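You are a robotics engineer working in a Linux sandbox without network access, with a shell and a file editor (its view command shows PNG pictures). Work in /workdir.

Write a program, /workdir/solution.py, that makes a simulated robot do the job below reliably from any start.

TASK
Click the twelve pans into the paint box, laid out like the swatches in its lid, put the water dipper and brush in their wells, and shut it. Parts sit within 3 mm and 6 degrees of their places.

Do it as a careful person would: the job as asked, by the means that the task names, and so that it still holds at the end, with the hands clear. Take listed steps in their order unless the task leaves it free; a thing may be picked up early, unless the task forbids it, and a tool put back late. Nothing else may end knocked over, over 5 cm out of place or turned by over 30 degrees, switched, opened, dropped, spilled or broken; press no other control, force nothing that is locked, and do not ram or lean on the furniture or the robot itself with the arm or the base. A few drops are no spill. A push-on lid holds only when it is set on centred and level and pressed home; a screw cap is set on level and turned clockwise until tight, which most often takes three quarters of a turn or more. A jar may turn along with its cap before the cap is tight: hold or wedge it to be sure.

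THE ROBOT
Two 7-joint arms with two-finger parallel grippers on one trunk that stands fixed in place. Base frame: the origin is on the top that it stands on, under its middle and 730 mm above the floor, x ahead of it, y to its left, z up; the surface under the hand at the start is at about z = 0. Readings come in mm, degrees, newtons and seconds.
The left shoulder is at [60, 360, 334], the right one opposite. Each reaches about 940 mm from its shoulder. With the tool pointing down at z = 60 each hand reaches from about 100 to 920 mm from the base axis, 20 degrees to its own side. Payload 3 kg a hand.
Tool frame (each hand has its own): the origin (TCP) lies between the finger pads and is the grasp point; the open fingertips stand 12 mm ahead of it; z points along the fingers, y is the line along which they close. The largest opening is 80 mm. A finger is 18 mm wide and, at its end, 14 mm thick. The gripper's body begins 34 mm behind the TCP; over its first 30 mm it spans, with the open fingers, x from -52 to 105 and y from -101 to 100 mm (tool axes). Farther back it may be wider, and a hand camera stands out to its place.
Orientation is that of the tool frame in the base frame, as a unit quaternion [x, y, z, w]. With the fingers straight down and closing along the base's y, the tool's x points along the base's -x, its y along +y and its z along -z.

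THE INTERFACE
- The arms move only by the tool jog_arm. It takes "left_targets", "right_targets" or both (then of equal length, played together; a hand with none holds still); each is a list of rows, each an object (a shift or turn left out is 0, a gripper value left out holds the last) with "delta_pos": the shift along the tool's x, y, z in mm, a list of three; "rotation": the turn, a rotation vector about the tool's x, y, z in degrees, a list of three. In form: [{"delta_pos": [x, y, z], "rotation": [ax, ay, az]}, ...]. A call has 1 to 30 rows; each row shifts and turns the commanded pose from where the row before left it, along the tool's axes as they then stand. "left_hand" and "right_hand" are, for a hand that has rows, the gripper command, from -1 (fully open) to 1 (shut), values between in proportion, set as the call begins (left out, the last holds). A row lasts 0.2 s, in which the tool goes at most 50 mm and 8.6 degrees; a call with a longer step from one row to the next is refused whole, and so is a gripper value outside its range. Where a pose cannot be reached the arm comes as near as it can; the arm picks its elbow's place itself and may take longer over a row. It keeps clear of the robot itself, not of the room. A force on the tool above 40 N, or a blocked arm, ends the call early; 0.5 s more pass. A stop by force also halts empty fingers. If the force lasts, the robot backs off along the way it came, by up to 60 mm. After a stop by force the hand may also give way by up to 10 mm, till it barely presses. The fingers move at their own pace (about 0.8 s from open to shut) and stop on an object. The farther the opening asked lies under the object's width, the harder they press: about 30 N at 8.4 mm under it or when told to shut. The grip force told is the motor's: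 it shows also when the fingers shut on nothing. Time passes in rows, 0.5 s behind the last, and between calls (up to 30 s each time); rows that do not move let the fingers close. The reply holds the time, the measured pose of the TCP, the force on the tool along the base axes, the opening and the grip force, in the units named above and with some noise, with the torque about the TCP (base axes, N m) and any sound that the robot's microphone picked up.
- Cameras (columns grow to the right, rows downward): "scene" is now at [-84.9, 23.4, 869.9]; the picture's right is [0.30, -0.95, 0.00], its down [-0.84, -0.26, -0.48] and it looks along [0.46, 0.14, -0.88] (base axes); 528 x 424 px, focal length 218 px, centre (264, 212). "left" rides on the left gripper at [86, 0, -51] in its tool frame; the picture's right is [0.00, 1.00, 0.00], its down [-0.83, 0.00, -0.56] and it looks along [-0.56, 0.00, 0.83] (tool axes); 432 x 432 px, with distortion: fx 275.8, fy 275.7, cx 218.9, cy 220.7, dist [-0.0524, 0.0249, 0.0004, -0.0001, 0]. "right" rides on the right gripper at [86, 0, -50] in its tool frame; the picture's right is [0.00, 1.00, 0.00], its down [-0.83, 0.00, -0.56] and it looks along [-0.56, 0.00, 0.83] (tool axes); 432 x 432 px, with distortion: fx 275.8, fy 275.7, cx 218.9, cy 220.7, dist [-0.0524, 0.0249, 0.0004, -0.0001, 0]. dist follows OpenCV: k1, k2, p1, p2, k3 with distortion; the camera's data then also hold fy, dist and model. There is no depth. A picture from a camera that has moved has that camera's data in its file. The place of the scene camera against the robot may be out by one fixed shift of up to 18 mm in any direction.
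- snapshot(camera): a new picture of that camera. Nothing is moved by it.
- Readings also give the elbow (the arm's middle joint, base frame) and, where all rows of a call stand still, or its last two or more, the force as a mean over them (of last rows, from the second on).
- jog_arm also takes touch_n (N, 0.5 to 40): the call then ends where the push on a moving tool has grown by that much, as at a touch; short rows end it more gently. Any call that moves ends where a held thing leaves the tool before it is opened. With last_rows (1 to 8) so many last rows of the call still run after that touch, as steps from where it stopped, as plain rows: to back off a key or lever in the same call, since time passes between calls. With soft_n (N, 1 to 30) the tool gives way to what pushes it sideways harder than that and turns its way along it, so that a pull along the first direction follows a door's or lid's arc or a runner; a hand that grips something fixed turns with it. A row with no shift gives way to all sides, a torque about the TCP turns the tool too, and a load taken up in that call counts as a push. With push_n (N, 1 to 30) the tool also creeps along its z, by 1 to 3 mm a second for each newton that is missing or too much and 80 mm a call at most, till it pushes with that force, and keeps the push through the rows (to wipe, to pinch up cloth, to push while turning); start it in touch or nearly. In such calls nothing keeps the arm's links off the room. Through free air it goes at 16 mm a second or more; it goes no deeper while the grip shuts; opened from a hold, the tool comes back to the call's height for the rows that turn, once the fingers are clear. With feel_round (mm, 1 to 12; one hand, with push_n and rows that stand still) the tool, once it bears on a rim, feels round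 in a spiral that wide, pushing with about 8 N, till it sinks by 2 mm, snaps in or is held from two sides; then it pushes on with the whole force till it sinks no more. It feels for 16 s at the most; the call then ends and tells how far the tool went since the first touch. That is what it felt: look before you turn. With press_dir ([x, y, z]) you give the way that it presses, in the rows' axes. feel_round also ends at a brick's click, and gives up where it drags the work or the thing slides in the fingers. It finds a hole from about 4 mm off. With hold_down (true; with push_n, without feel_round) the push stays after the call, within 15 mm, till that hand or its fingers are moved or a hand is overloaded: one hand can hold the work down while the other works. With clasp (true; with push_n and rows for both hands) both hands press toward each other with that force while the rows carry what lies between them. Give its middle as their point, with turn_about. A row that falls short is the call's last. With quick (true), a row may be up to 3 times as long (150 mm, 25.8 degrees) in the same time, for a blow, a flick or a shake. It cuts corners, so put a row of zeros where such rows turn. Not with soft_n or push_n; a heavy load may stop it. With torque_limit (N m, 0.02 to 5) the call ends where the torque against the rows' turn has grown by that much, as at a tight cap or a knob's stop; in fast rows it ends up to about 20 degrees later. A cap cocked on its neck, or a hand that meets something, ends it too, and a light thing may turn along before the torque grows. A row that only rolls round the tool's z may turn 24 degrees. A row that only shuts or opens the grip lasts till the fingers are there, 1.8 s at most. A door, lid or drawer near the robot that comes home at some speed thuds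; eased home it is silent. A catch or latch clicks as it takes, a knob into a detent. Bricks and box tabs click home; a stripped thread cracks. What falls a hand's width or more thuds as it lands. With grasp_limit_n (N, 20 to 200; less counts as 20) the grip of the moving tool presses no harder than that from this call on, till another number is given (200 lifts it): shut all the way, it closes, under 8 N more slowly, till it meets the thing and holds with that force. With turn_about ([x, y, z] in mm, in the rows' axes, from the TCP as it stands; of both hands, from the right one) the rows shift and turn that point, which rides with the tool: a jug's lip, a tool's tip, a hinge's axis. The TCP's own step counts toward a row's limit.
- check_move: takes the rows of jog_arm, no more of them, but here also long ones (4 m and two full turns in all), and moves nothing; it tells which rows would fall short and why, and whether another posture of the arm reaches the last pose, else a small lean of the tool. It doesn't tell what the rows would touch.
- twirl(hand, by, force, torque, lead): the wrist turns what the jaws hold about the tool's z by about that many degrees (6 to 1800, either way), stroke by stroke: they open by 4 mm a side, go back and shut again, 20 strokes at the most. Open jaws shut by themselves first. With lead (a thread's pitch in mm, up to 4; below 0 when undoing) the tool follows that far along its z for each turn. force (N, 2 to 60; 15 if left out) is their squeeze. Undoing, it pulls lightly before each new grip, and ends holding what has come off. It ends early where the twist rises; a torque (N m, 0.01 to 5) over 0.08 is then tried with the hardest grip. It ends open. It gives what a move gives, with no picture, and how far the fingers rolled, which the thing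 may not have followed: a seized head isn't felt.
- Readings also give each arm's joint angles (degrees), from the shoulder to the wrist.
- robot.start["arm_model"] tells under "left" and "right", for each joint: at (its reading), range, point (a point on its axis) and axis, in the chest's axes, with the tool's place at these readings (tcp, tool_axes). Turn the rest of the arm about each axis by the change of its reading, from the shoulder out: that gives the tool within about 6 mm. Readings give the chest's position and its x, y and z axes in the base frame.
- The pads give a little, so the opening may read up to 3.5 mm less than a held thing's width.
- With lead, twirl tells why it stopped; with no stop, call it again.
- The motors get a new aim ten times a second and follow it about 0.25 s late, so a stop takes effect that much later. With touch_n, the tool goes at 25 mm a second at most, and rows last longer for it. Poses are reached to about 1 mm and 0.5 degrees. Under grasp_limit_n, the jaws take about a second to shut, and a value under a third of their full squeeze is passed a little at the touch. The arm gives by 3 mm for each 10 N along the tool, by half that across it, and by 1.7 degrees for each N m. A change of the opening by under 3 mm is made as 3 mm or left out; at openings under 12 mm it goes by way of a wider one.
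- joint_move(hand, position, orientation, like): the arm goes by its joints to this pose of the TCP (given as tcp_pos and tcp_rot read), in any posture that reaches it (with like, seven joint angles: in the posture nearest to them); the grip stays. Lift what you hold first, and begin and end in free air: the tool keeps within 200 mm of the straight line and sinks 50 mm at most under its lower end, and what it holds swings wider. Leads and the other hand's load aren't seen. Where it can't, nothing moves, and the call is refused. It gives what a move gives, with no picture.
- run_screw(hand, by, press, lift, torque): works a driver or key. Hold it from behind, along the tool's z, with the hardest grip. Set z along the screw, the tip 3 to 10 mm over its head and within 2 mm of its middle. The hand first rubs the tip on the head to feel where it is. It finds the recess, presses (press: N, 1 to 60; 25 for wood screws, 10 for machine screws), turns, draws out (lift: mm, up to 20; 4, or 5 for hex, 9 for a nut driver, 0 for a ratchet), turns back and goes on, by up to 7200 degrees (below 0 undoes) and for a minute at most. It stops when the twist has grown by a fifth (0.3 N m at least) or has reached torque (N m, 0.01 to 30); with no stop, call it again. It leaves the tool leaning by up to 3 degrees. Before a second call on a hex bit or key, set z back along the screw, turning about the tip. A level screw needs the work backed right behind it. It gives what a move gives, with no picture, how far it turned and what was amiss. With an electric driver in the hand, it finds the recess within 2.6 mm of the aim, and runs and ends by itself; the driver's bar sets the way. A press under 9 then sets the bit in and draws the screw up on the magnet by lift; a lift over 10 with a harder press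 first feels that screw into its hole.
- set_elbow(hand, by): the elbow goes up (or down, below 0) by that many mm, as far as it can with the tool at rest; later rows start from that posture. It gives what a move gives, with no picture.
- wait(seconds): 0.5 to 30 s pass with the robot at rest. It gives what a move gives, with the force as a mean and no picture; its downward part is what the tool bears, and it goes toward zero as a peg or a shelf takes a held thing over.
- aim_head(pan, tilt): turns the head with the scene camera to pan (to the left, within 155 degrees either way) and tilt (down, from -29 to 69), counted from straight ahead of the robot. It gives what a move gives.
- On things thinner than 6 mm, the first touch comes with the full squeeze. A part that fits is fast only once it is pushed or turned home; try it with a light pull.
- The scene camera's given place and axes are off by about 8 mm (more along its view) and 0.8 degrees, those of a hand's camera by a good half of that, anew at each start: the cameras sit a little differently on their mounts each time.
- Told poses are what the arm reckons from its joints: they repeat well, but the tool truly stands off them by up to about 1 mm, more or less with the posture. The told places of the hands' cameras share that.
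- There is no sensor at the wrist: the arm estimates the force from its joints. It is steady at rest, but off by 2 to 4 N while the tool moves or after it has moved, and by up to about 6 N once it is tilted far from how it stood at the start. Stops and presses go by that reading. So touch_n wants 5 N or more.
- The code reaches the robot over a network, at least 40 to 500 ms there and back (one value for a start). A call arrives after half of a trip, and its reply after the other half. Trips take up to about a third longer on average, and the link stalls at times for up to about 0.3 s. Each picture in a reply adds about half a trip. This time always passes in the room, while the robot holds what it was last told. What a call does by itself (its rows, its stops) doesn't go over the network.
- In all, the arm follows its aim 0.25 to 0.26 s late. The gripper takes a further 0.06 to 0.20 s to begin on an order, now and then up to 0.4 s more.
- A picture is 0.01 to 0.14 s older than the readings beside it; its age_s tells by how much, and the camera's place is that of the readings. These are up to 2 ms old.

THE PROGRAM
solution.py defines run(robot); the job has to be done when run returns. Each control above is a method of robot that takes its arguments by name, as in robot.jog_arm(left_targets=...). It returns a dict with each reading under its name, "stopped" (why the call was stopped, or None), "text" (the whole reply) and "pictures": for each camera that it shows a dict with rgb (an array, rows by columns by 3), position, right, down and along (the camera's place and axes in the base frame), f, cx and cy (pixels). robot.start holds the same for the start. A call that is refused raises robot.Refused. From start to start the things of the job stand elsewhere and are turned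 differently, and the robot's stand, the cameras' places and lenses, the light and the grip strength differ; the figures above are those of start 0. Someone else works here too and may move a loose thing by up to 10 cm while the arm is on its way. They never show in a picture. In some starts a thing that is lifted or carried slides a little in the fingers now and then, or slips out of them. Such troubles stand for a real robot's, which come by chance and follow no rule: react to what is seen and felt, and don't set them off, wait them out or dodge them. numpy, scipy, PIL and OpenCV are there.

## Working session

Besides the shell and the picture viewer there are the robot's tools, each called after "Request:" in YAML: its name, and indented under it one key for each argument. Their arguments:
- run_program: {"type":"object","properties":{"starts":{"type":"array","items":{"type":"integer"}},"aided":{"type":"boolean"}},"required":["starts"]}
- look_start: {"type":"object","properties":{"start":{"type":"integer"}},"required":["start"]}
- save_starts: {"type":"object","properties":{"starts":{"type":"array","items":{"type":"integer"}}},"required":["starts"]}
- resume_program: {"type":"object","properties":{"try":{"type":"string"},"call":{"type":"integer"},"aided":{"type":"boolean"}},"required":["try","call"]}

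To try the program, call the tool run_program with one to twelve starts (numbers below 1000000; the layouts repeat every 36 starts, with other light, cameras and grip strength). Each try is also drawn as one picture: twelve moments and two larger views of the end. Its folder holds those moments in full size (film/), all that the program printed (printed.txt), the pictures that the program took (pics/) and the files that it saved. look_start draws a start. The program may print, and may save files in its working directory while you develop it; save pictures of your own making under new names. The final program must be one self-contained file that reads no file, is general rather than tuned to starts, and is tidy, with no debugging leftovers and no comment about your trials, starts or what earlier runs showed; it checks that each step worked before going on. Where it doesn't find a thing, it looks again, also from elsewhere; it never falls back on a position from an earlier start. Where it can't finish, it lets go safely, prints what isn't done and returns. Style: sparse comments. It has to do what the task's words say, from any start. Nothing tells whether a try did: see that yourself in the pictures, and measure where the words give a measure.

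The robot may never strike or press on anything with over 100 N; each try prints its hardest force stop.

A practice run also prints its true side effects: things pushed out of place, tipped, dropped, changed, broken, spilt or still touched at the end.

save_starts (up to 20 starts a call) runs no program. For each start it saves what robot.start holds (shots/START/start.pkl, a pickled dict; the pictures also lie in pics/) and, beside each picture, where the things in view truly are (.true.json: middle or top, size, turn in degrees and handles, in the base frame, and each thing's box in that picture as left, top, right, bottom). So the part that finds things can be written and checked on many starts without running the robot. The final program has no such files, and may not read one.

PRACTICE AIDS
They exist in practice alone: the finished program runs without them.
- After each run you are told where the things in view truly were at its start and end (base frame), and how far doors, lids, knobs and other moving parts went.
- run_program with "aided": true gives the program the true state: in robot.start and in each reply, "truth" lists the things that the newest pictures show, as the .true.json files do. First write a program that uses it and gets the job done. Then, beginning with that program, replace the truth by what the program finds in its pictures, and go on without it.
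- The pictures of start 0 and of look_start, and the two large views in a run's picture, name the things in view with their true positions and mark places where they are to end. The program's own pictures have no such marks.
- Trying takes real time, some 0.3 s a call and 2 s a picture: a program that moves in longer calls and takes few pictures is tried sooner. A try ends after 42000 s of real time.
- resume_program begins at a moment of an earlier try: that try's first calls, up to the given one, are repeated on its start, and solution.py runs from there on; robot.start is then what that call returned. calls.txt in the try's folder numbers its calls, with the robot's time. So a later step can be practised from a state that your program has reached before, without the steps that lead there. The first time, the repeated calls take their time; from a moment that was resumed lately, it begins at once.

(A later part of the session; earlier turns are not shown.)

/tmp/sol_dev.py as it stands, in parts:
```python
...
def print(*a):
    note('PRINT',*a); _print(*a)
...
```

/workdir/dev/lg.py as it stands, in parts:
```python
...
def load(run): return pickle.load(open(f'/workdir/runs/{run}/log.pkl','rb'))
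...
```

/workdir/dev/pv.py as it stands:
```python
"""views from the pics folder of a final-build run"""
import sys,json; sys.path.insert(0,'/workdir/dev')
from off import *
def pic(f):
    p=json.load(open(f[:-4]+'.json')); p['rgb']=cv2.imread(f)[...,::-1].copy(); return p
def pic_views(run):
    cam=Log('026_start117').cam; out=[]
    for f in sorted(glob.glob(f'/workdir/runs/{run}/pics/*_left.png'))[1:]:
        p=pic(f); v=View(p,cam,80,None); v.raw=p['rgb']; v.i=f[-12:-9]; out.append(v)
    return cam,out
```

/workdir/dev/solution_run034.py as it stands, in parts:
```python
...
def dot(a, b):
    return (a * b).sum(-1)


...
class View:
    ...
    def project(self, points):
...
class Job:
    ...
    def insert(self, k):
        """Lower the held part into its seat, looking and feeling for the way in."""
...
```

```bash
cd /workdir && cat src/e_scene.py
```

```text
# The scene

Seat = collections.namedtuple('Seat', 'shape pose')
SEATS = [Seat(shape, pose(p=(*xy, shape.half[2] - WELL_DEPTH)))
         for shape, xy in [(PAN, well) for well in WELLS] + [(DIPPER, DIPPER_WELL), (BRUSH, GROOVE)]]
SURVEYS = (((200, 230), (400, 270), (600, 270), (800, 250), (800, 10), (600, 10), (400, 10), (190, 20)),
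           ((130, 110), (250, 340), (500, 340), (730, 330), (880, 160), (700, 110), (720, -70), (490, -50),
            (320, 140), (260, -70)))
MATCH = 0.36


def contents(box, filled):
    return [SEATS[k].shape.block(box @ SEATS[k].pose) for k in filled]


class Part:
    def __init__(self, shape, T=None, colours=()):
        self.shape, self.pose, self.colours = shape, T, list(colours)
        self.views, self.evidence, self.failures, self.freed = [], np.inf, 0, False


class Scene:
    """What is known of the box and the loose parts, and the looking that keeps it true."""

    def __init__(self, robot):
        self.arm = Arm(robot, 'left', self.obstacles)
        self.camera = Camera(robot, self.arm)
        self.board = self.box = self.swatches = None
        self.parts, self.vanished, self.leads, self.filled = [], [], [], set()
        self.surveys, self.headings = itertools.cycle(SURVEYS), itertools.count(0, 40)

    def props(self):
        """The room kept clear for the leaflet and the rags beside the board."""
        leaflet = self.board @ pose(turn(EX, -60), (0, -BOARD_HALF[1] - 10, -BOARD_HEIGHT))
        return [block((-270, -305, -20), (310, 0, 0), leaflet), block((410, -90, 0), (600, 110, 55), self.board)]

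    def furniture(self):
        table = block((-300, -600, -50), (1300, 700, 0))
        if self.board is None:
            return [table, block((0, -150, 0), (1000, 450, 100)), block((150, -500, 0), (900, -200, 280))]
        half = BOARD_HALF + 1.5
        return [table, block((*-half, -BOARD_HEIGHT), (*half, 0), self.board)] + self.props()

    def box_blocks(self):
        if self.box is None:
            return []
        return [base_block(self.box)] + lid_blocks(self.box) + contents(self.box, self.filled)

    def loose_blocks(self, but=None, grow=0.0):
        return [part.shape.block(part.pose, grow) for part in self.parts if part is not but]

    def obstacles(self, but=None):
        return np.array(self.furniture() + self.box_blocks() + self.loose_blocks(but, 1.0))

    def occluders(self, but=None):
        return np.array(list(ROBOT_FEET) + self.box_blocks() + self.loose_blocks(but))

    def out_of_the_way(self, points):
        """How far points lie outside the ring in which the left hand works with ease."""
        return np.maximum(np.abs(norm((points - self.arm.model.shoulder) * LEVEL) - 520) - 170, 0)

    def trays(self):
        """The frames of the deck and of the open lid's inside."""
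        return self.box, lid_frame(self.box, LID_OPEN) @ pose(p=(0, LID_LENGTH / 2, LID_WALL - LID_DEPTH))

    def on_box(self, point):
        return any(beyond(tray, BOX_HALF, point) < 0 and apply(inv(tray), point)[2] > -3 for tray in self.trays())

    def lies_in(self, part, k):
        off = inv(self.box @ SEATS[k].pose) @ part.pose
        axis = 0 if part.shape is BRUSH else 2
        return norm(off[:3, 3]) < 1.5 and angle_between(off[:3, axis], np.eye(3)[axis]) < 6

    def supports(self, point):
        """Frames on the surfaces that a part near this point may rest on."""
        deck, lid = self.trays()
        off_board, off_deck = beyond(self.board, BOARD_HALF, point), beyond(deck, BOX_HALF, point)
        if off_deck > 8 and self.on_box(point):
            levels = [(lid, 0), (lid, 3)]
        else:
            ground = [(self.board, -BOARD_HEIGHT)] * int(off_board > -12) + [(self.board, 0)] * int(off_board < 8)
            levels = ground * int(off_deck > -10) + [(deck, z) for z in (-4.5, -2, 0, 8)] * int(off_deck <= 8)
        return [frame @ pose(p=(*apply(inv(frame), point)[:2], z)) for frame, z in levels]

    def missing(self, wary=False):
        """The shapes with a free seat for which no likely part is known; if wary, no plainly seen one."""
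        served = {k for part, (k, doubt) in self.seats_for_parts().items()
                  if (doubt < 3 or not part.colours) and part.failures < 4 and part.evidence > 90 * wary}
        return [shape for shape in (PAN, DIPPER, BRUSH) if set(self.free_seats(shape)) - served]

    def free_seats(self, shape):
        return [k for k, seat in enumerate(SEATS) if seat.shape is shape and k not in self.filled]

    def look(self, target, distance, toward=EZ, roll=None):
        """A list of one picture of the target, taken from about that way; empty if out of reach."""
        leans = [(0, 0)] + list(itertools.product((15, 30, 45), range(0, 360, 45)))
        framings = ((1.0, 0), (1.35, 0), (1.0, 20))
        lean, heading, spin, farther, aside = np.array(
            [(*a, r, *b) for a, r, b in itertools.product(leans, range(0, 360, 30), framings)], float).T
        R = swing(EZ, toward) @ turn(EZ, heading) @ turn(EY, lean) @ turn(EZ, spin - heading)
        eyes = target + R[:, :, 2] * distance * farther[:, None]
        goals = pose(R @ DOWN @ turn(EX, -aside), eyes) @ inv(self.camera.mount)
        costs = lean / 3 + (farther - 1) * 20 + aside / 8
        if roll is not None:
            costs += np.abs((spin - roll + 180) % 360 - 180) / 5
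        if self.arm.begin_any(goals[:, None], costs, self.arm.body(), self.obstacles(), 16.0) is None:
            note('no look', target)  #D
            return []
        return [self.camera.shoot()]

    def look_round(self, target, distance, heading=0):
        ways = turn(EZ, heading + np.arange(0, 360, 120)) @ turn(EY, 30) @ EZ
        return [view for way in ways for view in self.look(target, distance, way)]

    def survey(self):
        return [view for xy in next(self.surveys) for view in self.look(np.r_[xy, 0.0], 290)]

    def explore(self):
        views = []
        for _ in range(4):
            views += self.survey()
            box, match = find_box(views)
            note('box', box is not None and untwist(box), match)  #D
            if match < 0.5:
                continue
            self.box, self.board = box, find_board(views)
            close = self.measure_box()
            if np.median([fit_box([view], self.box, ())[1] for view in close]) > 0.6 and self.read_lid():
                for view in views:
                    view.place(self.camera)
                self.board = find_board(views)
                note('box', untwist(self.box), 'corr', untwist(self.camera.correction), np.array([fit_box([v], self.box, ())[1] for v in close]), 'board', untwist(self.board))  #D
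                return self.review(views + close)
            views, self.board, self.camera.correction = [], None, np.eye(4)
        raise Trouble('the open paint box with its swatches was not found')

    def measure_box(self):
        """Take pictures from all round the box, and fit its pose and the camera's seat to them."""
        centre, views = self.box[:3, 3], []
        for roll in (0, 120, 240):
            views += self.look(centre, 190, EZ, roll)
        for heading in (0, 120, 240):
            views += self.look(centre, 180, turn(EZ, heading) @ turn(EY, 35) @ EZ, heading - 90)
        self.box = calibrate(self.camera, views, self.box)
        return views

    def read_lid(self):
        """Read the swatches; if they are burnt out, also from sides where the hand may shade them."""
        lid, readings = lid_frame(self.box, LID_OPEN), []
        for distance, lean, roll in [(230, 0.5, None), *grid((150, 210), (1, 0.3), (0, 90, 180, 270))]:
            views = self.look(apply(lid, SWATCHES.mean(0)), distance, swing(EZ, lid[:3, 2], lean) @ EZ, roll)
            readings += filter(None, (read_swatches(view, self.box) for view in views))
            self.swatches = min(readings, key=lambda reading: reading.burnt.sum(), default=None)
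            if self.swatches and self.swatches.burnt.sum() <= 6:
                break
        return self.swatches is not None

    def track_box(self, view):
        """Follow a small shift of the box; False if it was gone and had to be looked for."""
        for spans in ((4, 2.5, 2), (30, 16, 8, 4, 2.5, 2)):
            box, match = fit_box([view], self.box, spans, self.filled, 3.0)
            note('  track box', untwist(inv(self.box) @ box), match)  #D
            if match > (0.3 if norm(untwist(inv(self.box) @ box)) < 1.5 else 0.62):
                self.box = box
                return True
        self.arm.move(self.arm.lifted(self.arm.command, 130))
        if self.regain_box() or any(self.regain_box(self.survey()) for _ in SURVEYS):
            return False
        raise Trouble('the paint box was not found again')

    def regain_box(self, views=None):
        box, match = find_box(views or self.look(self.box[:3, 3], 330), self.filled)
        note('regain box', match, box is not None and untwist(inv(self.box) @ box))  #D
        if match > 0.55:
            self.box = box
        return match > 0.55

    def box_shifts(self, lengths):
        """The shifts by which the box can be slid without meeting a thing or tipping off the board."""
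        shifts = np.concatenate([length * RING[::2] for length in lengths])
        moved = placed(self.box_blocks(), pose(p=shifts + 5 * EZ))
        free = clearance(moved, np.array(self.furniture() + self.loose_blocks() + list(ROBOT_FEET))) > 2
        now, *then = (beyond(self.board, BOARD_HALF, self.box[:3, 3] + shift) for shift in (0, *shifts))
        return shifts[free & ((now > 0) | (np.array(then) < max(now, -60) + 2))]

    def check_box(self):
        for view in self.look(self.box[:3, 3], 210):
            self.track_box(view)

    def showing(self, views, point, part=None):
        """The nearest views in which a place or part is plain to see; on the box one is too few."""
        around = point + 9 * RING[::9] if part is None else apply(part.pose, part.shape.half * RING[::9])
        occluders = self.occluders(part)
        seen = [view for view in views if view.shows(view.project(around), 8).all()
                and angle_between(view.eye - point, EZ) < 62
                and not hidden(view.eye, point + 6 * EZ, occluders, 1.0)]
        if len(seen) == 1 and self.on_box(point):
            return []
        return sorted(seen, key=lambda view: norm(view.eye - point))[:3]

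    def search(self, views, part, point):
        """The best resting pose for a part near a point."""
        shape, occluders, supports = part.shape, self.occluders(part), self.supports(point)
        R, span, axes = shape.attitudes, np.arange(-7.5, 8, 1.5), supports[0][:3, :3]
        poses = np.concatenate([support @ pose(R, shape.depth(R)[:, None] * EZ) for support in supports])
        sigmas = (9, 9, 1.0, 3, 3, 20) if shape is BRUSH else (9, 9, 1.0, 12, 12, 20)
        fit = search_part(views, shape, poses, grid(span, span, [0]) @ axes.T, sigmas, occluders, axes)
        R, centre = fit.pose[:3, :3], fit.pose[:3, 3]
        if shape is BRUSH:
            side = unit(np.cross(EZ, R[:, 0]))
            R = np.c_[R[:, 0], side, np.cross(R[:, 0], side)]
            blue = sample(blueness(views[0]), views[0].project(apply(pose(R, centre), HANDLE))).mean()
            fit = Fit(pose(R, centre), fit.evidence, fit.match * (blue > 0.5))
        upward = max(np.r_[R.T, -R.T], key=lambda axis: dot(axis, axes[:, 2]))
        if fit.match < 0.1 or angle_between(upward, axes[:, 2]) > 10:
            return fit
        R, sight = swing(upward, axes[:, 2]) @ R, centre - views[0].eye
        rise = min((dot(support[:3, 3] - centre, axes[:, 2]) + shape.depth(axes.T @ R) for support in supports),
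                   key=abs)
        flat = fit_part(views, shape, pose(R, centre + sight * rise / dot(sight, axes[:, 2])),
                        (3, 3, 0.4, 0.1, 0.1, 5), occluders, axes)
        return fit if shape is BRUSH and fit.evidence > 1.25 * flat.evidence + 10 else flat

    def borne_out(self, part, T, views):
        fit = fit_part(views, part.shape, T, (0.3, 0.3, 0.3, 1, 1, 1), self.occluders(part), reaches=(1.5, 1, 1))
        return fit.match > MATCH - 0.06

    def place(self, part, views, point, least=25):
        """Fit a part to new views, and to its earlier ones if it has lain still; False if it is not there."""
        fit = self.search(views + part.views, part, point)
        moved = part.views and not all(self.borne_out(part, fit.pose, some) for some in (views, part.views))
        if moved:
            fit = self.search(views, part, point)
        if fit.match > 0.28 or part.pose is not None: note('  place', part.shape.name, fit.pose[:3, 3], 'tilt %.0f ev %.0f m %.2f' % (angle_between(fit.pose[:3, 2], EZ), *fit[1:]), len(views), len(part.views))  #D
        if fit.match < MATCH or fit.evidence < least * len(views):
            return False
        if moved or part.views and angle_between(fit.pose[:3, 2], part.pose[:3, 2]) > 60:
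            part.colours = []
        part.pose, part.evidence, part.views = fit.pose, fit.evidence, (views if moved else views + part.views)[:3]
        if part.shape is PAN:
            part.colours += [colour_costs(view, part.pose, self.swatches) for view in views
                             if angle_between(view.eye - part.pose[:3, 3], part.pose[:3, 2]) < 68]
        return True

    def discover(self, views, point, shapes, wary=True):
        """List a new part near a point; wells and swatches look much like pans, so they ask for more."""
        seen = self.showing(views, point)
        if not seen or any(distance_to(point, b[None]) < 5 for b in self.loose_blocks()):
            return
        least = 45 if wary and self.on_box(point) else 25
        for part in map(Part, shapes):
            if self.free_seats(part.shape) and self.place(part, seen, point, least):
                others = np.array(self.loose_blocks() + contents(self.box, self.filled) + list(ROBOT_FEET))
                if clearance(part.shape.block(part.pose)[None, None], others)[0] > -3.5:
                    return self.enlist(part)

    def enlist(self, part):
        """A part that turns up where one was missed will be looked at from another side."""
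        for old in self.vanished:
            if old.shape is part.shape and norm(old.pose[:3, 3] - part.pose[:3, 3]) < 8:
                part.failures = old.failures + 1
        self.parts.append(part)

    def review(self, views, sought=None):
        """Bring the list of loose parts up to date; one view tells only of the sought part that it is gone."""
        if not views:
            return
        for part in list(self.parts):
            seen = self.showing(views, part.pose[:3, 3], part)
            if seen and not self.place(part, seen, part.pose[:3, 3]) and (part is sought or len(seen) > 1):
                self.parts.remove(part)
                self.vanished.append(part)
                self.leads.append(part.pose[:3, 3])
        fixed = list(ROBOT_FEET) + self.props() + self.box_blocks()
        if BRUSH in self.missing():
            for point in find_handle(views, 13.0, fixed):
                self.discover(views, point, [BRUSH])
        for _, xy in find_spots(views, fixed):
            self.discover(views, np.r_[xy, 13.0], [PAN, DIPPER])

    def search_tray(self, tray, wary):
        """Look for a part that has come to lie on the deck or in the lid."""
        views = self.look_round(tray[:3, 3], 190, next(self.headings))
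        if BRUSH in self.missing(wary):
            for point in find_handle(views, tray[2, 3] + 9, ()):
                self.discover(views, point, [BRUSH])
        finds = []
        for shape in set(self.missing(wary)) - {BRUSH}:
            for point in apply(tray, grid(np.linspace(-98, 98, 14), np.linspace(-68, 68, 10), [9])):
                seen = self.showing(views, point)
                if seen:
                    finds.append((self.search(seen, Part(shape), point), shape))
        note('tray', *['%s %.0f %.2f;' % (f.pose[:3, 3].round(), f.evidence, f.match) for f, _ in sorted(finds, key=lambda find: -find[0].evidence)[:5]])  #D
        for fit, shape in sorted(finds, key=lambda find: -find[0].evidence):
            if shape in self.missing(wary) and fit.match > MATCH and fit.evidence > 50:
                self.discover(views, fit.pose[:3, 3], [shape], wary)

    def strike_off(self, k):
        self.filled.remove(k)
        self.leads.append((self.box @ SEATS[k].pose)[:3, 3])

    def follow_leads(self):
        """Look for missing parts round the places where they were last."""
        leads, self.leads = self.leads, []
        for near in reversed(leads):
            if self.missing(wary=True):
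                self.review(self.look(near, 240))
            if self.missing(wary=True):
                self.review(self.look_round(near, 240))
            for tray in sorted(self.trays(), key=lambda tray: beyond(tray, BOX_HALF, near)):
                if self.missing(wary=True) and beyond(tray, BOX_HALF, near) < 60:
                    self.search_tray(tray, wary=True)

    def search_everywhere(self, wary):
        self.check_box()
        for _ in SURVEYS:
            if self.missing():
                self.review(self.survey())
        for tray in self.trays():
            if self.missing():
                self.search_tray(tray, wary)

    def seats_for_parts(self):
        """Match the loose parts to the free seats, the pans by colour: {part: (seat, doubt)}."""
        matches = {part: (self.free_seats(part.shape)[0], 0.0) for part in self.parts
                   if part.shape is not PAN and self.free_seats(part.shape)}
        pans, seats = [part for part in self.parts if part.shape is PAN], self.free_seats(PAN)
        if pans and seats:
            costs = np.array([np.mean(pan.colours or [np.full(len(WELLS), 3.0)], axis=0) for pan in pans])
            for i, j in zip(*linear_sum_assignment(costs[:, seats])):
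                matches[pans[i]] = seats[j], costs[i, seats[j]] - costs[i].min() if pans[i].colours else np.inf
        return matches
```

```bash
cd /workdir && python3 - <<'P'
import json,glob,numpy as np
fs=sorted(glob.glob('runs/034_start163/pics/*_left.json'))
for f in fs:
    p=json.load(open(f)); e=np.array(p['position']); a=np.array(p['along'])
    t=e+a*(10-e[2])/a[2]
    print(f[-13:-10], e.round(), t.round(), p.get('t'), end=' | ')
P
sed -n 1,3p runs/034_start163/printed.txt; grep -c . runs/034_start163/calls.txt; grep -v "jog_arm$\|joint_move$\|wait$\|snapshot$\|check_move$" runs/034_start163/calls.txt | head
```

```text
000 [363. 518. 406.] [632. 518.  10.] None | 005 [200. 230. 290.] [200. 230.  10.] None | 008 [400. 270. 290.] [400. 270.  10.] None | 012 [600. 270. 290.] [599. 270.  10.] None | 015 [800. 250. 291.] [800. 249.  10.] None | 019 [800.   9. 290.] [800.  10.  10.] None | 022 [600.  10. 290.] [600.  11.  10.] None | 026 [401.  10. 290.] [400.  10.  10.] None | 029 [190.  20. 290.] [190.  20.  10.] None | 033 [549. 150. 211.] [549. 151.  10.] None | 037 [550. 150. 211.] [549. 150.  10.] None | 041 [549. 150. 212.] [549. 150.  10.] None | 044 [611. 150. 191.] [545. 150.  10.] None | 048 [498. 240. 169.] [553. 143.  10.] None | 054 [496. 104. 187.] [552. 154.  10.] None | 059 [569.  74. 266.] [568.   7.  10.] None | 063 [550. 150. 232.] [548. 151.  10.] None | 066 [129. 110. 289.] [128. 110.  10.] None | 070 [249. 340. 289.] [249. 340.  10.] None | 074 [500. 340. 289.] [499. 339.  10.] None | 077 [730. 330. 289.] [728. 330.  10.] None | 081 [880. 161. 289.] [880. 161.  10.] None | 084 [700. 110. 289.] [700. 111.  10.] None | 088 [720. -70. 289.] [720. -68.  10.] None | 091 [489. -49. 289.] [489. -48.  10.] None | 095 [320. 140. 289.] [319. 140.  10.]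 None | 098 [259. -69. 289.] [259. -70.  10.] None | 102 [200. 230. 289.] [199. 230.  10.] None | 105 [399. 270. 288.] [399. 269.  10.] None | 109 [600. 270. 289.] [598. 270.  10.] None | 112 [800. 251. 290.] [800. 252.  10.] None | 115 [800.  11. 289.] [800.  12.  10.] None | 119 [600.  10. 289.] [599.  11.  10.] None | 122 [400.  10. 289.] [399.  11.  10.] None | 125 [190.  20. 289.] [188.  21.  10.] None | 129 [644. 151. 186.] [541. 151.  10.] None | 132 [502. 232. 186.] [552. 143.  10.] None | 135 [502.  68. 186.] [553. 155.  10.] None | 142 [621.  76. 209.] [534.   2.  10.] None | 146 [461.  48. 209.] [568.   8.  10.] None | 150 [566. -77. 209.] [547.  35.  10.] None | 154 [421. 148. 158.] [420. 148.  10.] None | 161 [343. 107. 117.] [408. 141.  10.] None | 172 [540. 107. 107.] [605. 106.  10.] None | 192 [540. 107. 124.] [617. 106.  10.] None | 195 [754. 200. 159.] [754. 200.  10.] None | 200 [756. 112. 118.] [754. 185.  10.] None | 212 [550. 150. 231.] [550. 150.  10.] None | 215 [664. 176. 252.] [665. 175.  10.] None | 219 [784. 177. 220.] [664. 177.  10.] None | 222 [604. 280. 220.] [664. 174.  10.] None | 225 [604.  73. 220.] [664. 177.  10.] None | 229 [566. 243. 186.] [548. 142.  10.] None | 232 [461. 118. 186.] [557. 151.  10.] None | 235 [622.  90. 186.] [545. 154.  10.] None | 239 [678. 184. 159.] [678. 184.  10.] None | 244 [600. 144. 112.] [661. 176.  10.] None | 261 [345. 102. 159.] [339. 104.  10.] None | 266 [258. 135. 117.] [327. 111.  10.] None | 277 [516. 157. 108.] [583. 157.  10.] None | 296 [516. 157. 123.] [593. 157.  10.] None | 300 [553. 279. 151.] [553. 279.  10.] None | 306 [482. 330. 110.] [538. 292.  10.] None | 317 [598. 107. 108.] [533. 106.  10.] None | 335 [598. 105. 123.] [522. 106.  10.] None | 340 [479. 273. 151.] [478. 273.  10.]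 None | 347 [393. 258. 109.] [459. 270.  10.] None | 358 [423. 157. 107.] [488. 157.  10.] None | 380 [422. 156. 123.] [499. 156.  10.] None | 383 [330. 204. 159.] [329. 204.  10.] None | 388 [312. 290. 118.] [327. 219.  10.] None | 398 [446. 107. 107.] [511. 107.  10.] None | 416 [446. 107. 123.] [523. 107.  10.] None | 420 [658. 278. 151.] [659. 278.  10.] None | 425 [594. 339. 109.] [643. 293.  10.] None | 436 [470. 158. 107.] [535. 157.  10.] None | 455 [470. 157. 122.] [547. 157.  10.] None | 459 [574. 384. 151.] [574. 384.  10.] None | 464 [511. 444. 110.] [561. 398.  10.] None | 474 [470. 106. 107.] [536. 107.  10.] None | 492 [470. 107. 123.] [547. 106.  10.] None | 495 [836. 268. 152.] [836. 237.  10.] None | 500 [779. 332.  87.] [822. 254.  10.] None | 511 [447. 157. 106.] [513. 156.  10.] None | 527 [446. 158. 123.] [522. 157.  10.] None | 530 [235. 147. 159.] [234. 146.  10.] None | 535 [187. 182. 134.] [222. 157.  10.] None | 550 [310. 105. 158.] [309. 104.  10.] None | 555 [236. 150. 117.] [298. 113.  10.] None | 565 [517. 107. 106.] [583. 106.  10.] None | 586 [517. 107. 123.] [594. 107.  10.] None | 591 [328. 382. 151.] [329. 381.  10.] None | 596 [315. 439. 126.] [325. 401.  10.] None | 611 [340. 135. 159.] [340. 134.  10.] None | 616 [298. 212. 117.] [334. 148.  10.] None | 626 [494. 108. 106.] [559. 107.  10.] None | 650 [493. 106. 123.] [570. 107.  10.] None | 654 [211. 195. 158.] [210. 195.  10.] None | 659 [181. 225. 142.] [201. 206.  10.] None | 673 [308. 107. 158.] [310. 105.  10.] None | 678 [267. 182. 117.] [303. 119.  10.] None | 689 [541. 158. 106.] [606. 157.  10.] None | 708 [540. 157. 123.] [618. 156.  10.] None | 711 [551. 150. 231.] [551. 149.  10.] None | 714 [130. 110. 289.] [129. 110.  10.] None | 717 [249. 340. 289.] [249. 340.  10.]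 None | 720 [500. 340. 289.] [498. 340.  10.] None | 723 [730. 330. 289.] [729. 331.  10.] None | 727 [880. 161. 289.] [881. 162.  10.] None | 730 [700. 110. 289.] [699. 111.  10.] None | 733 [720. -69. 289.] [720. -68.  10.] None | 736 [490. -50. 289.] [489. -48.  10.] None | 739 [320. 140. 289.] [318. 140.  10.] None | 742 [260. -70. 289.] [259. -69.  10.] None | 745 [200. 229. 289.] [199. 229.  10.] None | 748 [400. 270. 288.] [400. 270.  10.] None | 751 [600. 270. 289.] [598. 270.  10.] None | 754 [800. 250. 289.] [799. 251.  10.] None | 757 [801.  11. 289.] [800.  12.  10.] None | 760 [600.  10. 289.] [599.  10.  10.] None | 763 [400.  10. 289.] [398.  11.  10.] None | 767 [190.  20. 289.] [188.  21.  10.] None | 770 [503. 232. 186.] [553. 144.  10.] None | 773 [504.  67. 186.] [554. 155.  10.] None | 776 [646. 149. 186.] [544. 148.  10.] None | 779 [461.  47. 208.] [568.   8.  10.] None | 783 [567. -78. 208.] [548.  35.  10.] None | 786 [623.  75. 208.] [536.   2.  10.] None | 791 [246.  21. 161.] [245.  21.  10.] None | 796 [248. 109. 118.] [247.  35.  10.] None | 806 [566. 128. 107.] [499. 127.  10.] None | 816 [566. 127. 132.] [483. 127.  10.] None | 819 [551. 150. 231.] [550. 150.  10.] None | 822 [130. 110. 289.] [129. 111.  10.] None | 825 [250. 340. 289.] [248. 340.  10.] None | 828 [500. 340. 289.] [499. 340.  10.] None | 831 [730. 330. 289.] [729. 330.  10.] None | 834 [880. 160. 289.] [881. 162.  10.] None | 837 [700. 110. 289.] [700. 111.  10.] None | 840 [720. -69. 289.] [720. -69.  10.] None | 843 [490. -50. 289.] [489. -48.  10.] None | 846 [320. 140. 289.] [319. 140.  10.] None | 849 [260. -69. 289.] [259. -68.  10.] None | 852 [200. 230. 289.] [200. 229.  10.] None | 856 [399. 270. 289.] [399. 269.  10.] None | 859 [599. 269. 289.] [598. 270.  10.]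 None | 862 [800. 250. 289.] [800. 251.  10.] None | 865 [800.  10. 289.] [801.  11.  10.] None | 868 [600.  10. 289.] [600.  10.  10.] None | 871 [400.  10. 289.] [399.  10.  10.] None | 874 [190.  20. 289.] [189.  21.  10.] None | 877 [462. 117. 186.] [557. 152.  10.] None | 880 [624.  88. 186.] [547. 153.  10.] None | 883 [567. 242. 186.] [550. 142.  10.] None | 889 [503. -66. 208.] [560.  32.  10.] None | 894 [646.  15. 207.] [532.  15.  10.] None | 897 [503.  97. 208.] [560.  -3.  10.] None | 900 [762.  85. 193.] [761.  85.  10.] None | 905 [852. 133. 114.] [790.  99.  10.] None | 915 [653. 199. 103.] [590. 198.  10.] None | 927 [653. 198. 130.] [571. 197.  10.] None | 930 [561. 134. 223.] [559. 134.  10.] None | Trying again: the part slipped out of the fingers.
Not done: 1 pan not in place, lid not shut.
877
```

```bash
cd /workdir && cat > /tmp/a.py <<'P'
import sys; sys.path.insert(0,'/workdir/dev')
from pv import *
cam,vs=pic_views('034_start163')
P=np.array([926,246,10.])
ims=[]
for v in vs:
    uv=v.project(P[None])[0]
    if (uv>5).all() and (uv<427).all() and dot(P-v.eye, P-v.eye)**.5<420:
        c=cv2.getRectSubPix(v.raw,(100,100),tuple(map(float,uv))); c=cv2.resize(c,None,fx=3,fy=3,interpolation=cv2.INTER_CUBIC)
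        cv2.putText(c,v.i+str(uv.round()),(2,14),0,.5,(255,255,0)); ims.append(c)
ims=ims[:12]
while len(ims)%4: ims.append(ims[0]*0)
cv2.imwrite('v/a.png',np.vstack([np.hstack(ims[i:i+4]) for i in range(0,len(ims),4)])[...,::-1])
P
python3 /tmp/a.py; cat src/d_parts.py; cat dev/off.py
```

```text
# The parts

OUTLINE, CREASE, RIM, PAINT = range(4)
# evidence grows with the length of edge that is borne out; match is the share on the worst side
Fit = collections.namedtuple('Fit', 'pose evidence match')
Swatches = collections.namedtuple('Swatches', 'shares burnt')


class Shape:
    """A part's bounds and edges; each edge is (start, end, face normal, face normal, kind)."""

    def __init__(self, name, half, edges, attitudes):
        self.name, self.half, self.attitudes = name, np.array(half), attitudes
        rows, kinds = [], []
        for start, end, first, second, kind in edges:
            n = int(np.ceil(norm(end - start) / 4))
            rows += [(start + (end - start) * (i + 0.5) / n, (end - start) / n, first, second)
                     for i in range(n)]
            kinds += [kind] * n
        self.points, self.spans, self.first, self.second = np.swapaxes(rows, 0, 1)
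        self.kinds = np.array(kinds)

    def block(self, T, grow=0.0):
        return block(-self.half - grow, self.half + grow, T)

    def depth(self, R):
        """How far the part reaches below its centre."""
        return np.abs(R[..., 2, :]) @ self.half

    def edges(self, T, eye):
        """Points, spans, outward directions and how plainly each edge should show."""
        Rt, p = np.swapaxes(T[..., :3, :3], -1, -2), T[..., None, :3, 3]
        sight = unit((eye - p) @ T[..., :3, :3] - self.points)
        a, b = dot(sight, self.first), dot(sight, self.second)
        crease = (self.kinds == CREASE) & (a > 0.15) & (b > 0.15)
        weight = np.where(self.kinds == PAINT, a > 0.25, (a * b < 0) + 0.5 * crease)
        outward = self.second + self.first * (self.kinds != PAINT)[:, None]
        return self.points @ Rt + p, self.spans @ Rt, outward @ Rt, weight


def attitudes(yaws, *leans):
    return np.concatenate([turn(EZ, yaws) @ turn(axis, lean) for axis, lean in leans])


def pan_shape(shaded=False):
    """In the hand's shade only the side that faces the camera is brighter than the paint."""
    x, y, top, foot, edges = 9.5, 15.0, 5.9, -5.7, []
    for out, reach, side in ((EX, x, y), (-EX, x, y), (EY, y, x), (-EY, y, x)):
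        along = np.cross(EZ, out)
        for inset, z, face, kind in ((0, top, EZ, OUTLINE if shaded else RIM), (0, foot, -EZ, CREASE),
                                     (1.15, top, out if shaded else EZ, PAINT)):
            middle, half = out * (reach - inset) + z * EZ, along * (side - 1 - inset)
            edges.append((middle - half, middle + half, face, out, kind))
        corner = out * reach + along * side
        edges.append((corner - 5 * EZ, corner + 5 * EZ, out, along, CREASE))
    leans = [(EY, a) for a in (20, 38, 56, 74, 90)] + [(EX, a) for a in (18, 35, 90)]
    leans += [(EY + s * k * EX, a) for s in (-1, 1) for k, a in ((1, 24), (0.4, 35), (0.2, 55))]
    level = attitudes(np.arange(0, 180, 7.5), (EY, 0), (EY, 180))
    return Shape('pan', (x, y, 6.5), edges,
                 np.concatenate([level, attitudes(np.arange(0, 360, 10.0), *leans)]))


def turned_edges(axis, across, sides, profile, rings):
    """Edges of a body of revolution: profile is (from, radius, to, radius), a ring (at, radius, face, kind)."""
    spokes = turn(axis, np.arange(sides + 1) * 360 / sides) @ across
    facets = unit(spokes[:-1] + spokes[1:])
    edges = []
    for i, (spoke, facet) in enumerate(zip(spokes, facets)):
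        for a, ra, b, rb in profile:
            slope = axis * (ra - rb) / (b - a)
            edges.append((a * axis + ra * spoke, b * axis + rb * spoke,
                          unit(facet + slope), unit(facets[i - 1] + slope), OUTLINE))
        for at, r, face, kind in rings:
            edges.append((at * axis + r * spoke, at * axis + r * spokes[i + 1],
                          face * axis if face else facet, facet, kind))
    return edges


def dipper_shape():
    rings = ((8.5, 17.0, 1, CREASE), (8.5, 15.6, 1, PAINT), (-7.5, 17.0, -1, CREASE))
    leans = attitudes(np.arange(0, 360, 20.0), (EY, 20), (EY, 90))
    return Shape('dipper', (17.0, 17.0, 8.5), turned_edges(EZ, EX, 24, [(-7, 17, 8, 17)], rings),
                 np.concatenate([attitudes([0.0], (EY, 0), (EY, 180)), leans]))


def brush_shape():
    profile = ((-75, 2.7, -61, 6), (-61, 6, 20, 6), (20, 6, 29, 4.5),
               (53.5, 3.2, 60, 4.1), (60, 4.1, 67, 2.9), (67, 2.9, 75, 0.3))
    rings = ((-75, 2.7, -1, CREASE), (29, 4.4, 0, CREASE), (53.5, 3.2, 0, CREASE))
    return Shape('brush', (75.0, 6.35, 5.5), turned_edges(EX, EY, 12, profile, rings),
                 attitudes(np.arange(0, 360, 1.5), (EY, 0)))


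PAN, DIPPER, BRUSH = pan_shape(), dipper_shape(), brush_shape()
HELD_PAN = pan_shape(shaded=True)
HANDLE = grid(np.linspace(-58, 18, 20), (-2, 2), [4])
PAINT_PATCH = grid(np.linspace(-5, 5, 5), np.linspace(-10, 10, 9), [6.5])


def rate(view, shape, poses, shifts, occluders):
    """How well the picture's edges bear out each pose at each shift."""
    centre = poses[:, :3, 3].mean(0)
    frame, distance = swing(EZ, view.eye - centre), norm(view.eye - centre)

    def flat(points):
        c = (points - view.eye) @ frame
        return c[..., :2] * -distance / c[..., 2:]

    points, spans, outward, weight = shape.edges(poses, view.eye)
    at, moved = flat(points), np.round(flat(centre + shifts)).astype(int)
    n = int(np.abs(at).max() + np.abs(moved).max()) + 3
    cells = centre + np.moveaxis(np.mgrid[-n:n + 1, -n:n + 1], 0, -1) @ frame[:, :2].T
    uv = view.project(cells)
    patch = sample(cv2.GaussianBlur(view.rgb, (0, 0), 0.4 * view.focal[0] / distance), uv)
    seen = view.shows(uv) & ~hidden(view.eye, cells + 12 * frame[:, 2], occluders)
    level = 0.045 * (cv2.blur(patch.mean(2), (9, 9)) + 30)
    gx, gy = np.gradient(np.dstack([patch, patch.min(2)]) / level[..., None], axis=(0, 1))
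    maps = np.zeros((2, 16) + seen.shape, np.float32)
    for k, (c, s, _) in enumerate(turn(EZ, np.arange(16) * 22.5) @ EX):
        rise, skew = np.float32(c) * gx + np.float32(s) * gy, np.float32(c) * gy - np.float32(s) * gx
        for m, g in enumerate((0.6 * (norm(rise[..., :3]) - 1.5 * norm(skew[..., :3])),
                               rise[..., 3] - 1.5 * np.abs(skew[..., 3]))):
            g = np.maximum(g, 0) / (np.maximum(g, 0) + 1)
            maps[m, k] = seen * (0.3 * g + 0.7 * cv2.dilate(g, np.ones((3, 3))) - 0.35)
    span = flat(points + spans) - at
    normal = span[..., ::-1] * (1, -1)
    normal *= np.sign(dot(normal, flat(points + outward) - at))[..., None]
    sector = np.round(np.arctan2(normal[..., 1], normal[..., 0]) * 8 / np.pi).astype(int) % 16
    cell = np.round(at).astype(int) + n
    index = np.ravel_multi_index((1 * (shape.kinds == PAINT), sector, cell[..., 0], cell[..., 1]), maps.shape)
    values = maps.ravel()[index[..., None] + moved @ (2 * n + 1, 1)]
    return (np.float32(weight * norm(span))[:, None] @ values)[:, 0]


def part_edges(view, shape, T, reach, occluders):
    """Measure a part's edges: points, pulls, misses in pixels, strengths and lengths."""
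    points, spans, outward, weight = shape.edges(T, view.eye)
    uv, along, out = view.across(points, unit(spans), outward)
    length = weight * norm(np.cross(spans, unit(points - view.eye)))
    use = (length > 0.3) & view.shows(uv) & ~hidden(view.eye, points, occluders)
    span = max(reach * view.focal[0] / norm(view.eye - T[:3, 3]), 1.7)
    offsets, kinds = search_offsets(span), shape.kinds[:, None]
    change = 0.6 * norm(steps(view.rgb, uv, along, out, offsets))
    rise = steps(view.white, uv, along, out, offsets)
    response = np.where(kinds == PAINT, rise, change * ((kinds != RIM) | (rise < 0)))
    miss, strength = peaks(response * (1 - 0.3 * (offsets / span) ** 2), offsets)
    strength = (np.maximum(strength, 0) / (0.035 * (sample(view.grey, uv) + 30))) ** 2
    return [a[use] for a in (points, view.pull(points, out), miss, strength / (strength + 1), length)]


def fit_part(views, shape, guess, sigmas, occluders=(), axes=np.eye(3), reaches=(2.5, 1.6, 1.0, 1.0)):
    """Refine a part's pose, which may stray from the guess by the sigmas along and about the axes."""
    frame = start = pose(axes, guess[:3, 3])
    for i, reach in enumerate(reaches):
        T = frame @ inv(start) @ guess
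        points, pull, miss, strength, length = (
            np.concatenate(a) for a in zip(*(part_edges(v, shape, T, reach, occluders) for v in views)))
        if i < len(reaches) - 1:
            weight = strength * np.sqrt(length / 4)
            J = jacobian(pull, points, frame) * weight[:, None]
            frame = frame @ twist(robust_step(J, miss * weight, 0.5 * reach, np.array(sigmas, float) ** -2,
                                              untwist(inv(frame) @ start)))
    merit = strength / (1 + (miss / norm(pull) / 0.8) ** 4)
    sides = length * np.maximum(RING[::3] @ unit(pull).T, 0) ** 2
    return Fit(T, dot(length, merit - 0.35), ((sides @ merit + 1) / (sides.sum(1) + 5)).min())


def search_part(views, shape, poses, shifts, sigmas, occluders=(), axes=np.eye(3)):
    """The best fit that grows out of the best rated poses, or out of that one turned over."""
    scores = sum(rate(view, shape, poses, shifts, occluders) for view in views)
    best, fits = scores.max(1), []
    for _ in range(6):
        k = best.argmax()
        if fits and best[k] < 0.5 * scores.max():
            break
        guess = shifted(poses[k], shifts[scores[k].argmax()])
        fits.append(fit_part(views, shape, guess, sigmas, occluders, axes))
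        best[(np.abs(poses - poses[k]).max((1, 2)) < 0.2)] = -np.inf
    overturned = max(fits, key=lambda fit: fit.evidence).pose @ pose(turn(EY, 180))
    return max(*fits, fit_part(views, shape, overturned, sigmas, occluders, axes), key=lambda fit: fit.evidence)


def saliency(view, occluders):
    """How much each pixel stands out, in hue or by its brightness, from all the bare ground around it."""
    logs = np.log(view.rgb + 12)
    r, g, b = np.moveaxis(logs, 2, 0)
    features = np.dstack([r - g, b - (r + g) / 2, logs.mean(2) - 4.7, view.covered(occluders, 2)])
    shrink = min(view.eye[2] / 800, 0.5)
    small = cv2.resize(features, None, fx=shrink, fy=shrink, interpolation=cv2.INTER_AREA)
    ground = cv2.medianBlur(np.clip(small * 100 + 128, 0, 255).astype(np.uint8), 25)
    least = np.inf
    for dx, dy in grid((-13, 0, 13), (-13, 0, 13)):
        near = cv2.warpAffine(ground, np.array([[1, 0, dx], [0, 1, dy]]) / shrink, tuple(view.size),
                              borderMode=cv2.BORDER_REPLICATE)
        odd = features - (near.astype(np.float32) - 128) / 100
        least = np.minimum(least, norm(odd[..., :2]) + 0.5 * np.maximum(odd[..., 2] - 0.15, 0)
                           + np.maximum(-odd[..., 3], 0))
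    return np.clip((least - 0.05) / 0.15, 0, 1)


def find_spots(views, occluders):
    """Places where something small lies, the plainest first."""
    (low, high), cell = AREA, 2.0
    image, _ = plan_view(views, lambda view: saliency(view, occluders), 13.0, low, high, cell, occluders)
    image = cv2.GaussianBlur(image, (0, 0), 3.5) - cv2.GaussianBlur(image, (0, 0), 12)
    tops = np.argwhere((image == cv2.dilate(image, np.ones((13, 13)))) & (image > 0.08))
    return sorted(((image[i, j], np.array([i, j]) * cell + low) for i, j in tops), key=lambda s: -s[0])


def blueness(view):
    return np.clip((view.rgb[..., 2] - view.rgb[..., :2].max(2)) / (view.grey + 10) * 8, 0, 1)


def find_handle(views, height, occluders):
    """Where the brush's middle may lie, judging by its blue handle."""
    image, _ = plan_view(views, blueness, height, AREA[0], AREA[1], 2.0, occluders)
    bands = ((-5, 0, 1.0), (4, 9, -1.0))
    _, x, y, yaw = best_frames(image, np.array([50.0, 5.0]), bands, np.arange(0, 180, 4.0), AREA[0], 2.0)[0]
    return [(x, y, height) + turn(EZ, yaw) @ EX * ahead for ahead in (23, -23)]


def read_swatches(view, box):
    """The swatches' linear colours as shares of the paper's brightness; None unless all are plain."""
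    def colours(centres, half):
        patch = grid(*(np.linspace(-h, h, 5) for h in half), [0])
        uv = view.project(apply(lid_frame(box, LID_OPEN), centres[:, None] + patch))
        rgb = sample(view.rgb, uv)
        return np.median(rgb, 1), view.shows(uv).all() and rgb.std(1).max() < 22

    paint, plain = colours(SWATCHES, (5, 9))
    paper, _ = colours(SWATCHES * (1, 0, 1) + SWATCHES.mean(0) * EY, (6, 3))
    shares = (paint / paper.mean(1, keepdims=True)) ** 2.2
    return Swatches(shares, paint > BURNT_OUT) if plain and (shares.min(1) > 0.85).sum() < 2 else None


def colour_costs(view, T, swatches):
    """How badly each swatch explains a pan's paint, allowing for shade, glare and burnt-out pixels."""
    paint = np.median(sample(view.rgb, view.project(apply(T, PAINT_PATCH))), 0)
    edge = PAN.kinds == PAINT
    rim = PAN.points[edge, None] + np.linspace(0, 1.4, 5)[:, None] * PAN.second[edge, None]
    white = (np.median(sample(view.grey, view.project(apply(T, rim))).max(1)) / 255) ** 2.2
    white *= np.exp(norm(view.eye - T[:3, 3]) / 1000)
    light, glare = grid(np.linspace(-3.3, 3.3, 67), np.linspace(0, 0.8, 25) ** 2).T
    gain = np.exp(0.3 * light)
    linear = white * (gain[:, None] * swatches.shares[:, None] + glare[:, None])
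    miss = (255 * np.minimum(linear, 1) ** (1 / 2.2) - paint) / (3 + 0.025 * paint.max())
    miss[swatches.burnt[:, None] & (miss < 0)] *= 0.15
    return np.sqrt((dot(miss, miss) + light ** 2 + glare / 0.04).min(1))
"""offline: load the sources and rebuild views from a log"""
import pickle,sys,re,glob,numpy as np
sys.path.insert(0,'/workdir/dev')
from sheet import sheet
np.set_printoptions(suppress=True,precision=2,linewidth=170)
for _f in sorted(glob.glob('/workdir/src/*.py')):
    exec(compile(open(_f).read(),_f,'exec'),globals())
class FakeRobot:
    def __init__(s,start): s.start=start
class Log:
    def __init__(s,run,corr=None):
        s.L=pickle.load(open(f'/workdir/runs/{run}/log.pkl','rb'))
        s.robot=FakeRobot(s.L[0][2]); s.arm=Arm(s.robot,'left',None); s.cam=Camera(s.robot,s.arm)
        s.snaps=[i for i,l in enumerate(s.L) if l[0]=='snapshot']
        for i in s.snaps:
            s.arm.reading=s.reading(i); s.cam.mounts.append(inv(s.arm.tool)@told_pose(s.L[i][2]['pictures']['left']))
        if corr is not None: s.cam.correction=twist(np.array(corr))
    def reading(s,i):
        while not(isinstance(s.L[i][2],dict) and 'left_tcp_pos' in s.L[i][2]): i-=1
        return s.L[i][2]
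    def view(s,i):
        v=View(s.L[i][2]['pictures']['left'],s.cam,s.reading(i)['left_opening'],None); v.i=i; v.raw=s.L[i][2]['pictures']['left']['rgb']; return v
    def truth(s,upto):
        tr={}
        for l in s.L[:upto+1]:
            if isinstance(l[2],dict):
                for t in l[2].get('truth',[]): tr[t['name']]=t
        return tr
CORR={'009_start15':[2.81,1.39,4.27,0.21,0.12,0.22],'009_start0':[-4.24,1.83,-1.68,-0.43,-0.66,-0.07]}
BOX={'009_start15':[559.84,208.13,19.62,-2.63,0.94,36.49],'009_start0':[441.73,217.22,19.13,-2.56,0.74,39.55]}
def draw(v,shape,T,size=160,mm=50,lines=True):
    c=v.project(T[:3,3]); z=v.focal[0]/v.local(T[:3,3])[2]; k=size/(mm*z)
    M=np.array([[k,0,size/2-k*c[0]],[0,k,size/2-k*c[1]]])
    im=cv2.warpAffine(v.raw,M,(size,size),flags=cv2.INTER_CUBIC)
    if lines:
        P,_,_,w=shape.edges(T,v.eye)
        for p,wi,kd in zip(v.project(P),w,shape.kinds):
            if wi>0: cv2.circle(im,tuple(np.round((M@np.r_[p,1])*16).astype(int)),14,(0,255,255) if kd==PAINT else (255,0,255),-1,cv2.LINE_AA,4)
    return im
def note(*a): print(*['%.2f'%x if isinstance(x,(float,np.floating)) else x for x in a])
def open_run(run):
    notes=open(f'/workdir/runs/{run}/notes.txt').read().split('\n')
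    m=[re.search(r'box \[(.*?)\] corr \[(.*?)\].*board \[(.*?)\]',l) for l in notes]; m=[x for x in m if x][0]
    g=Log(run,np.array(m[2].split(),float)); g.box=twist(np.array(m[1].split(),float)); g.board=twist(np.array(m[3].split(),float)); g.notes=notes
    return g
```

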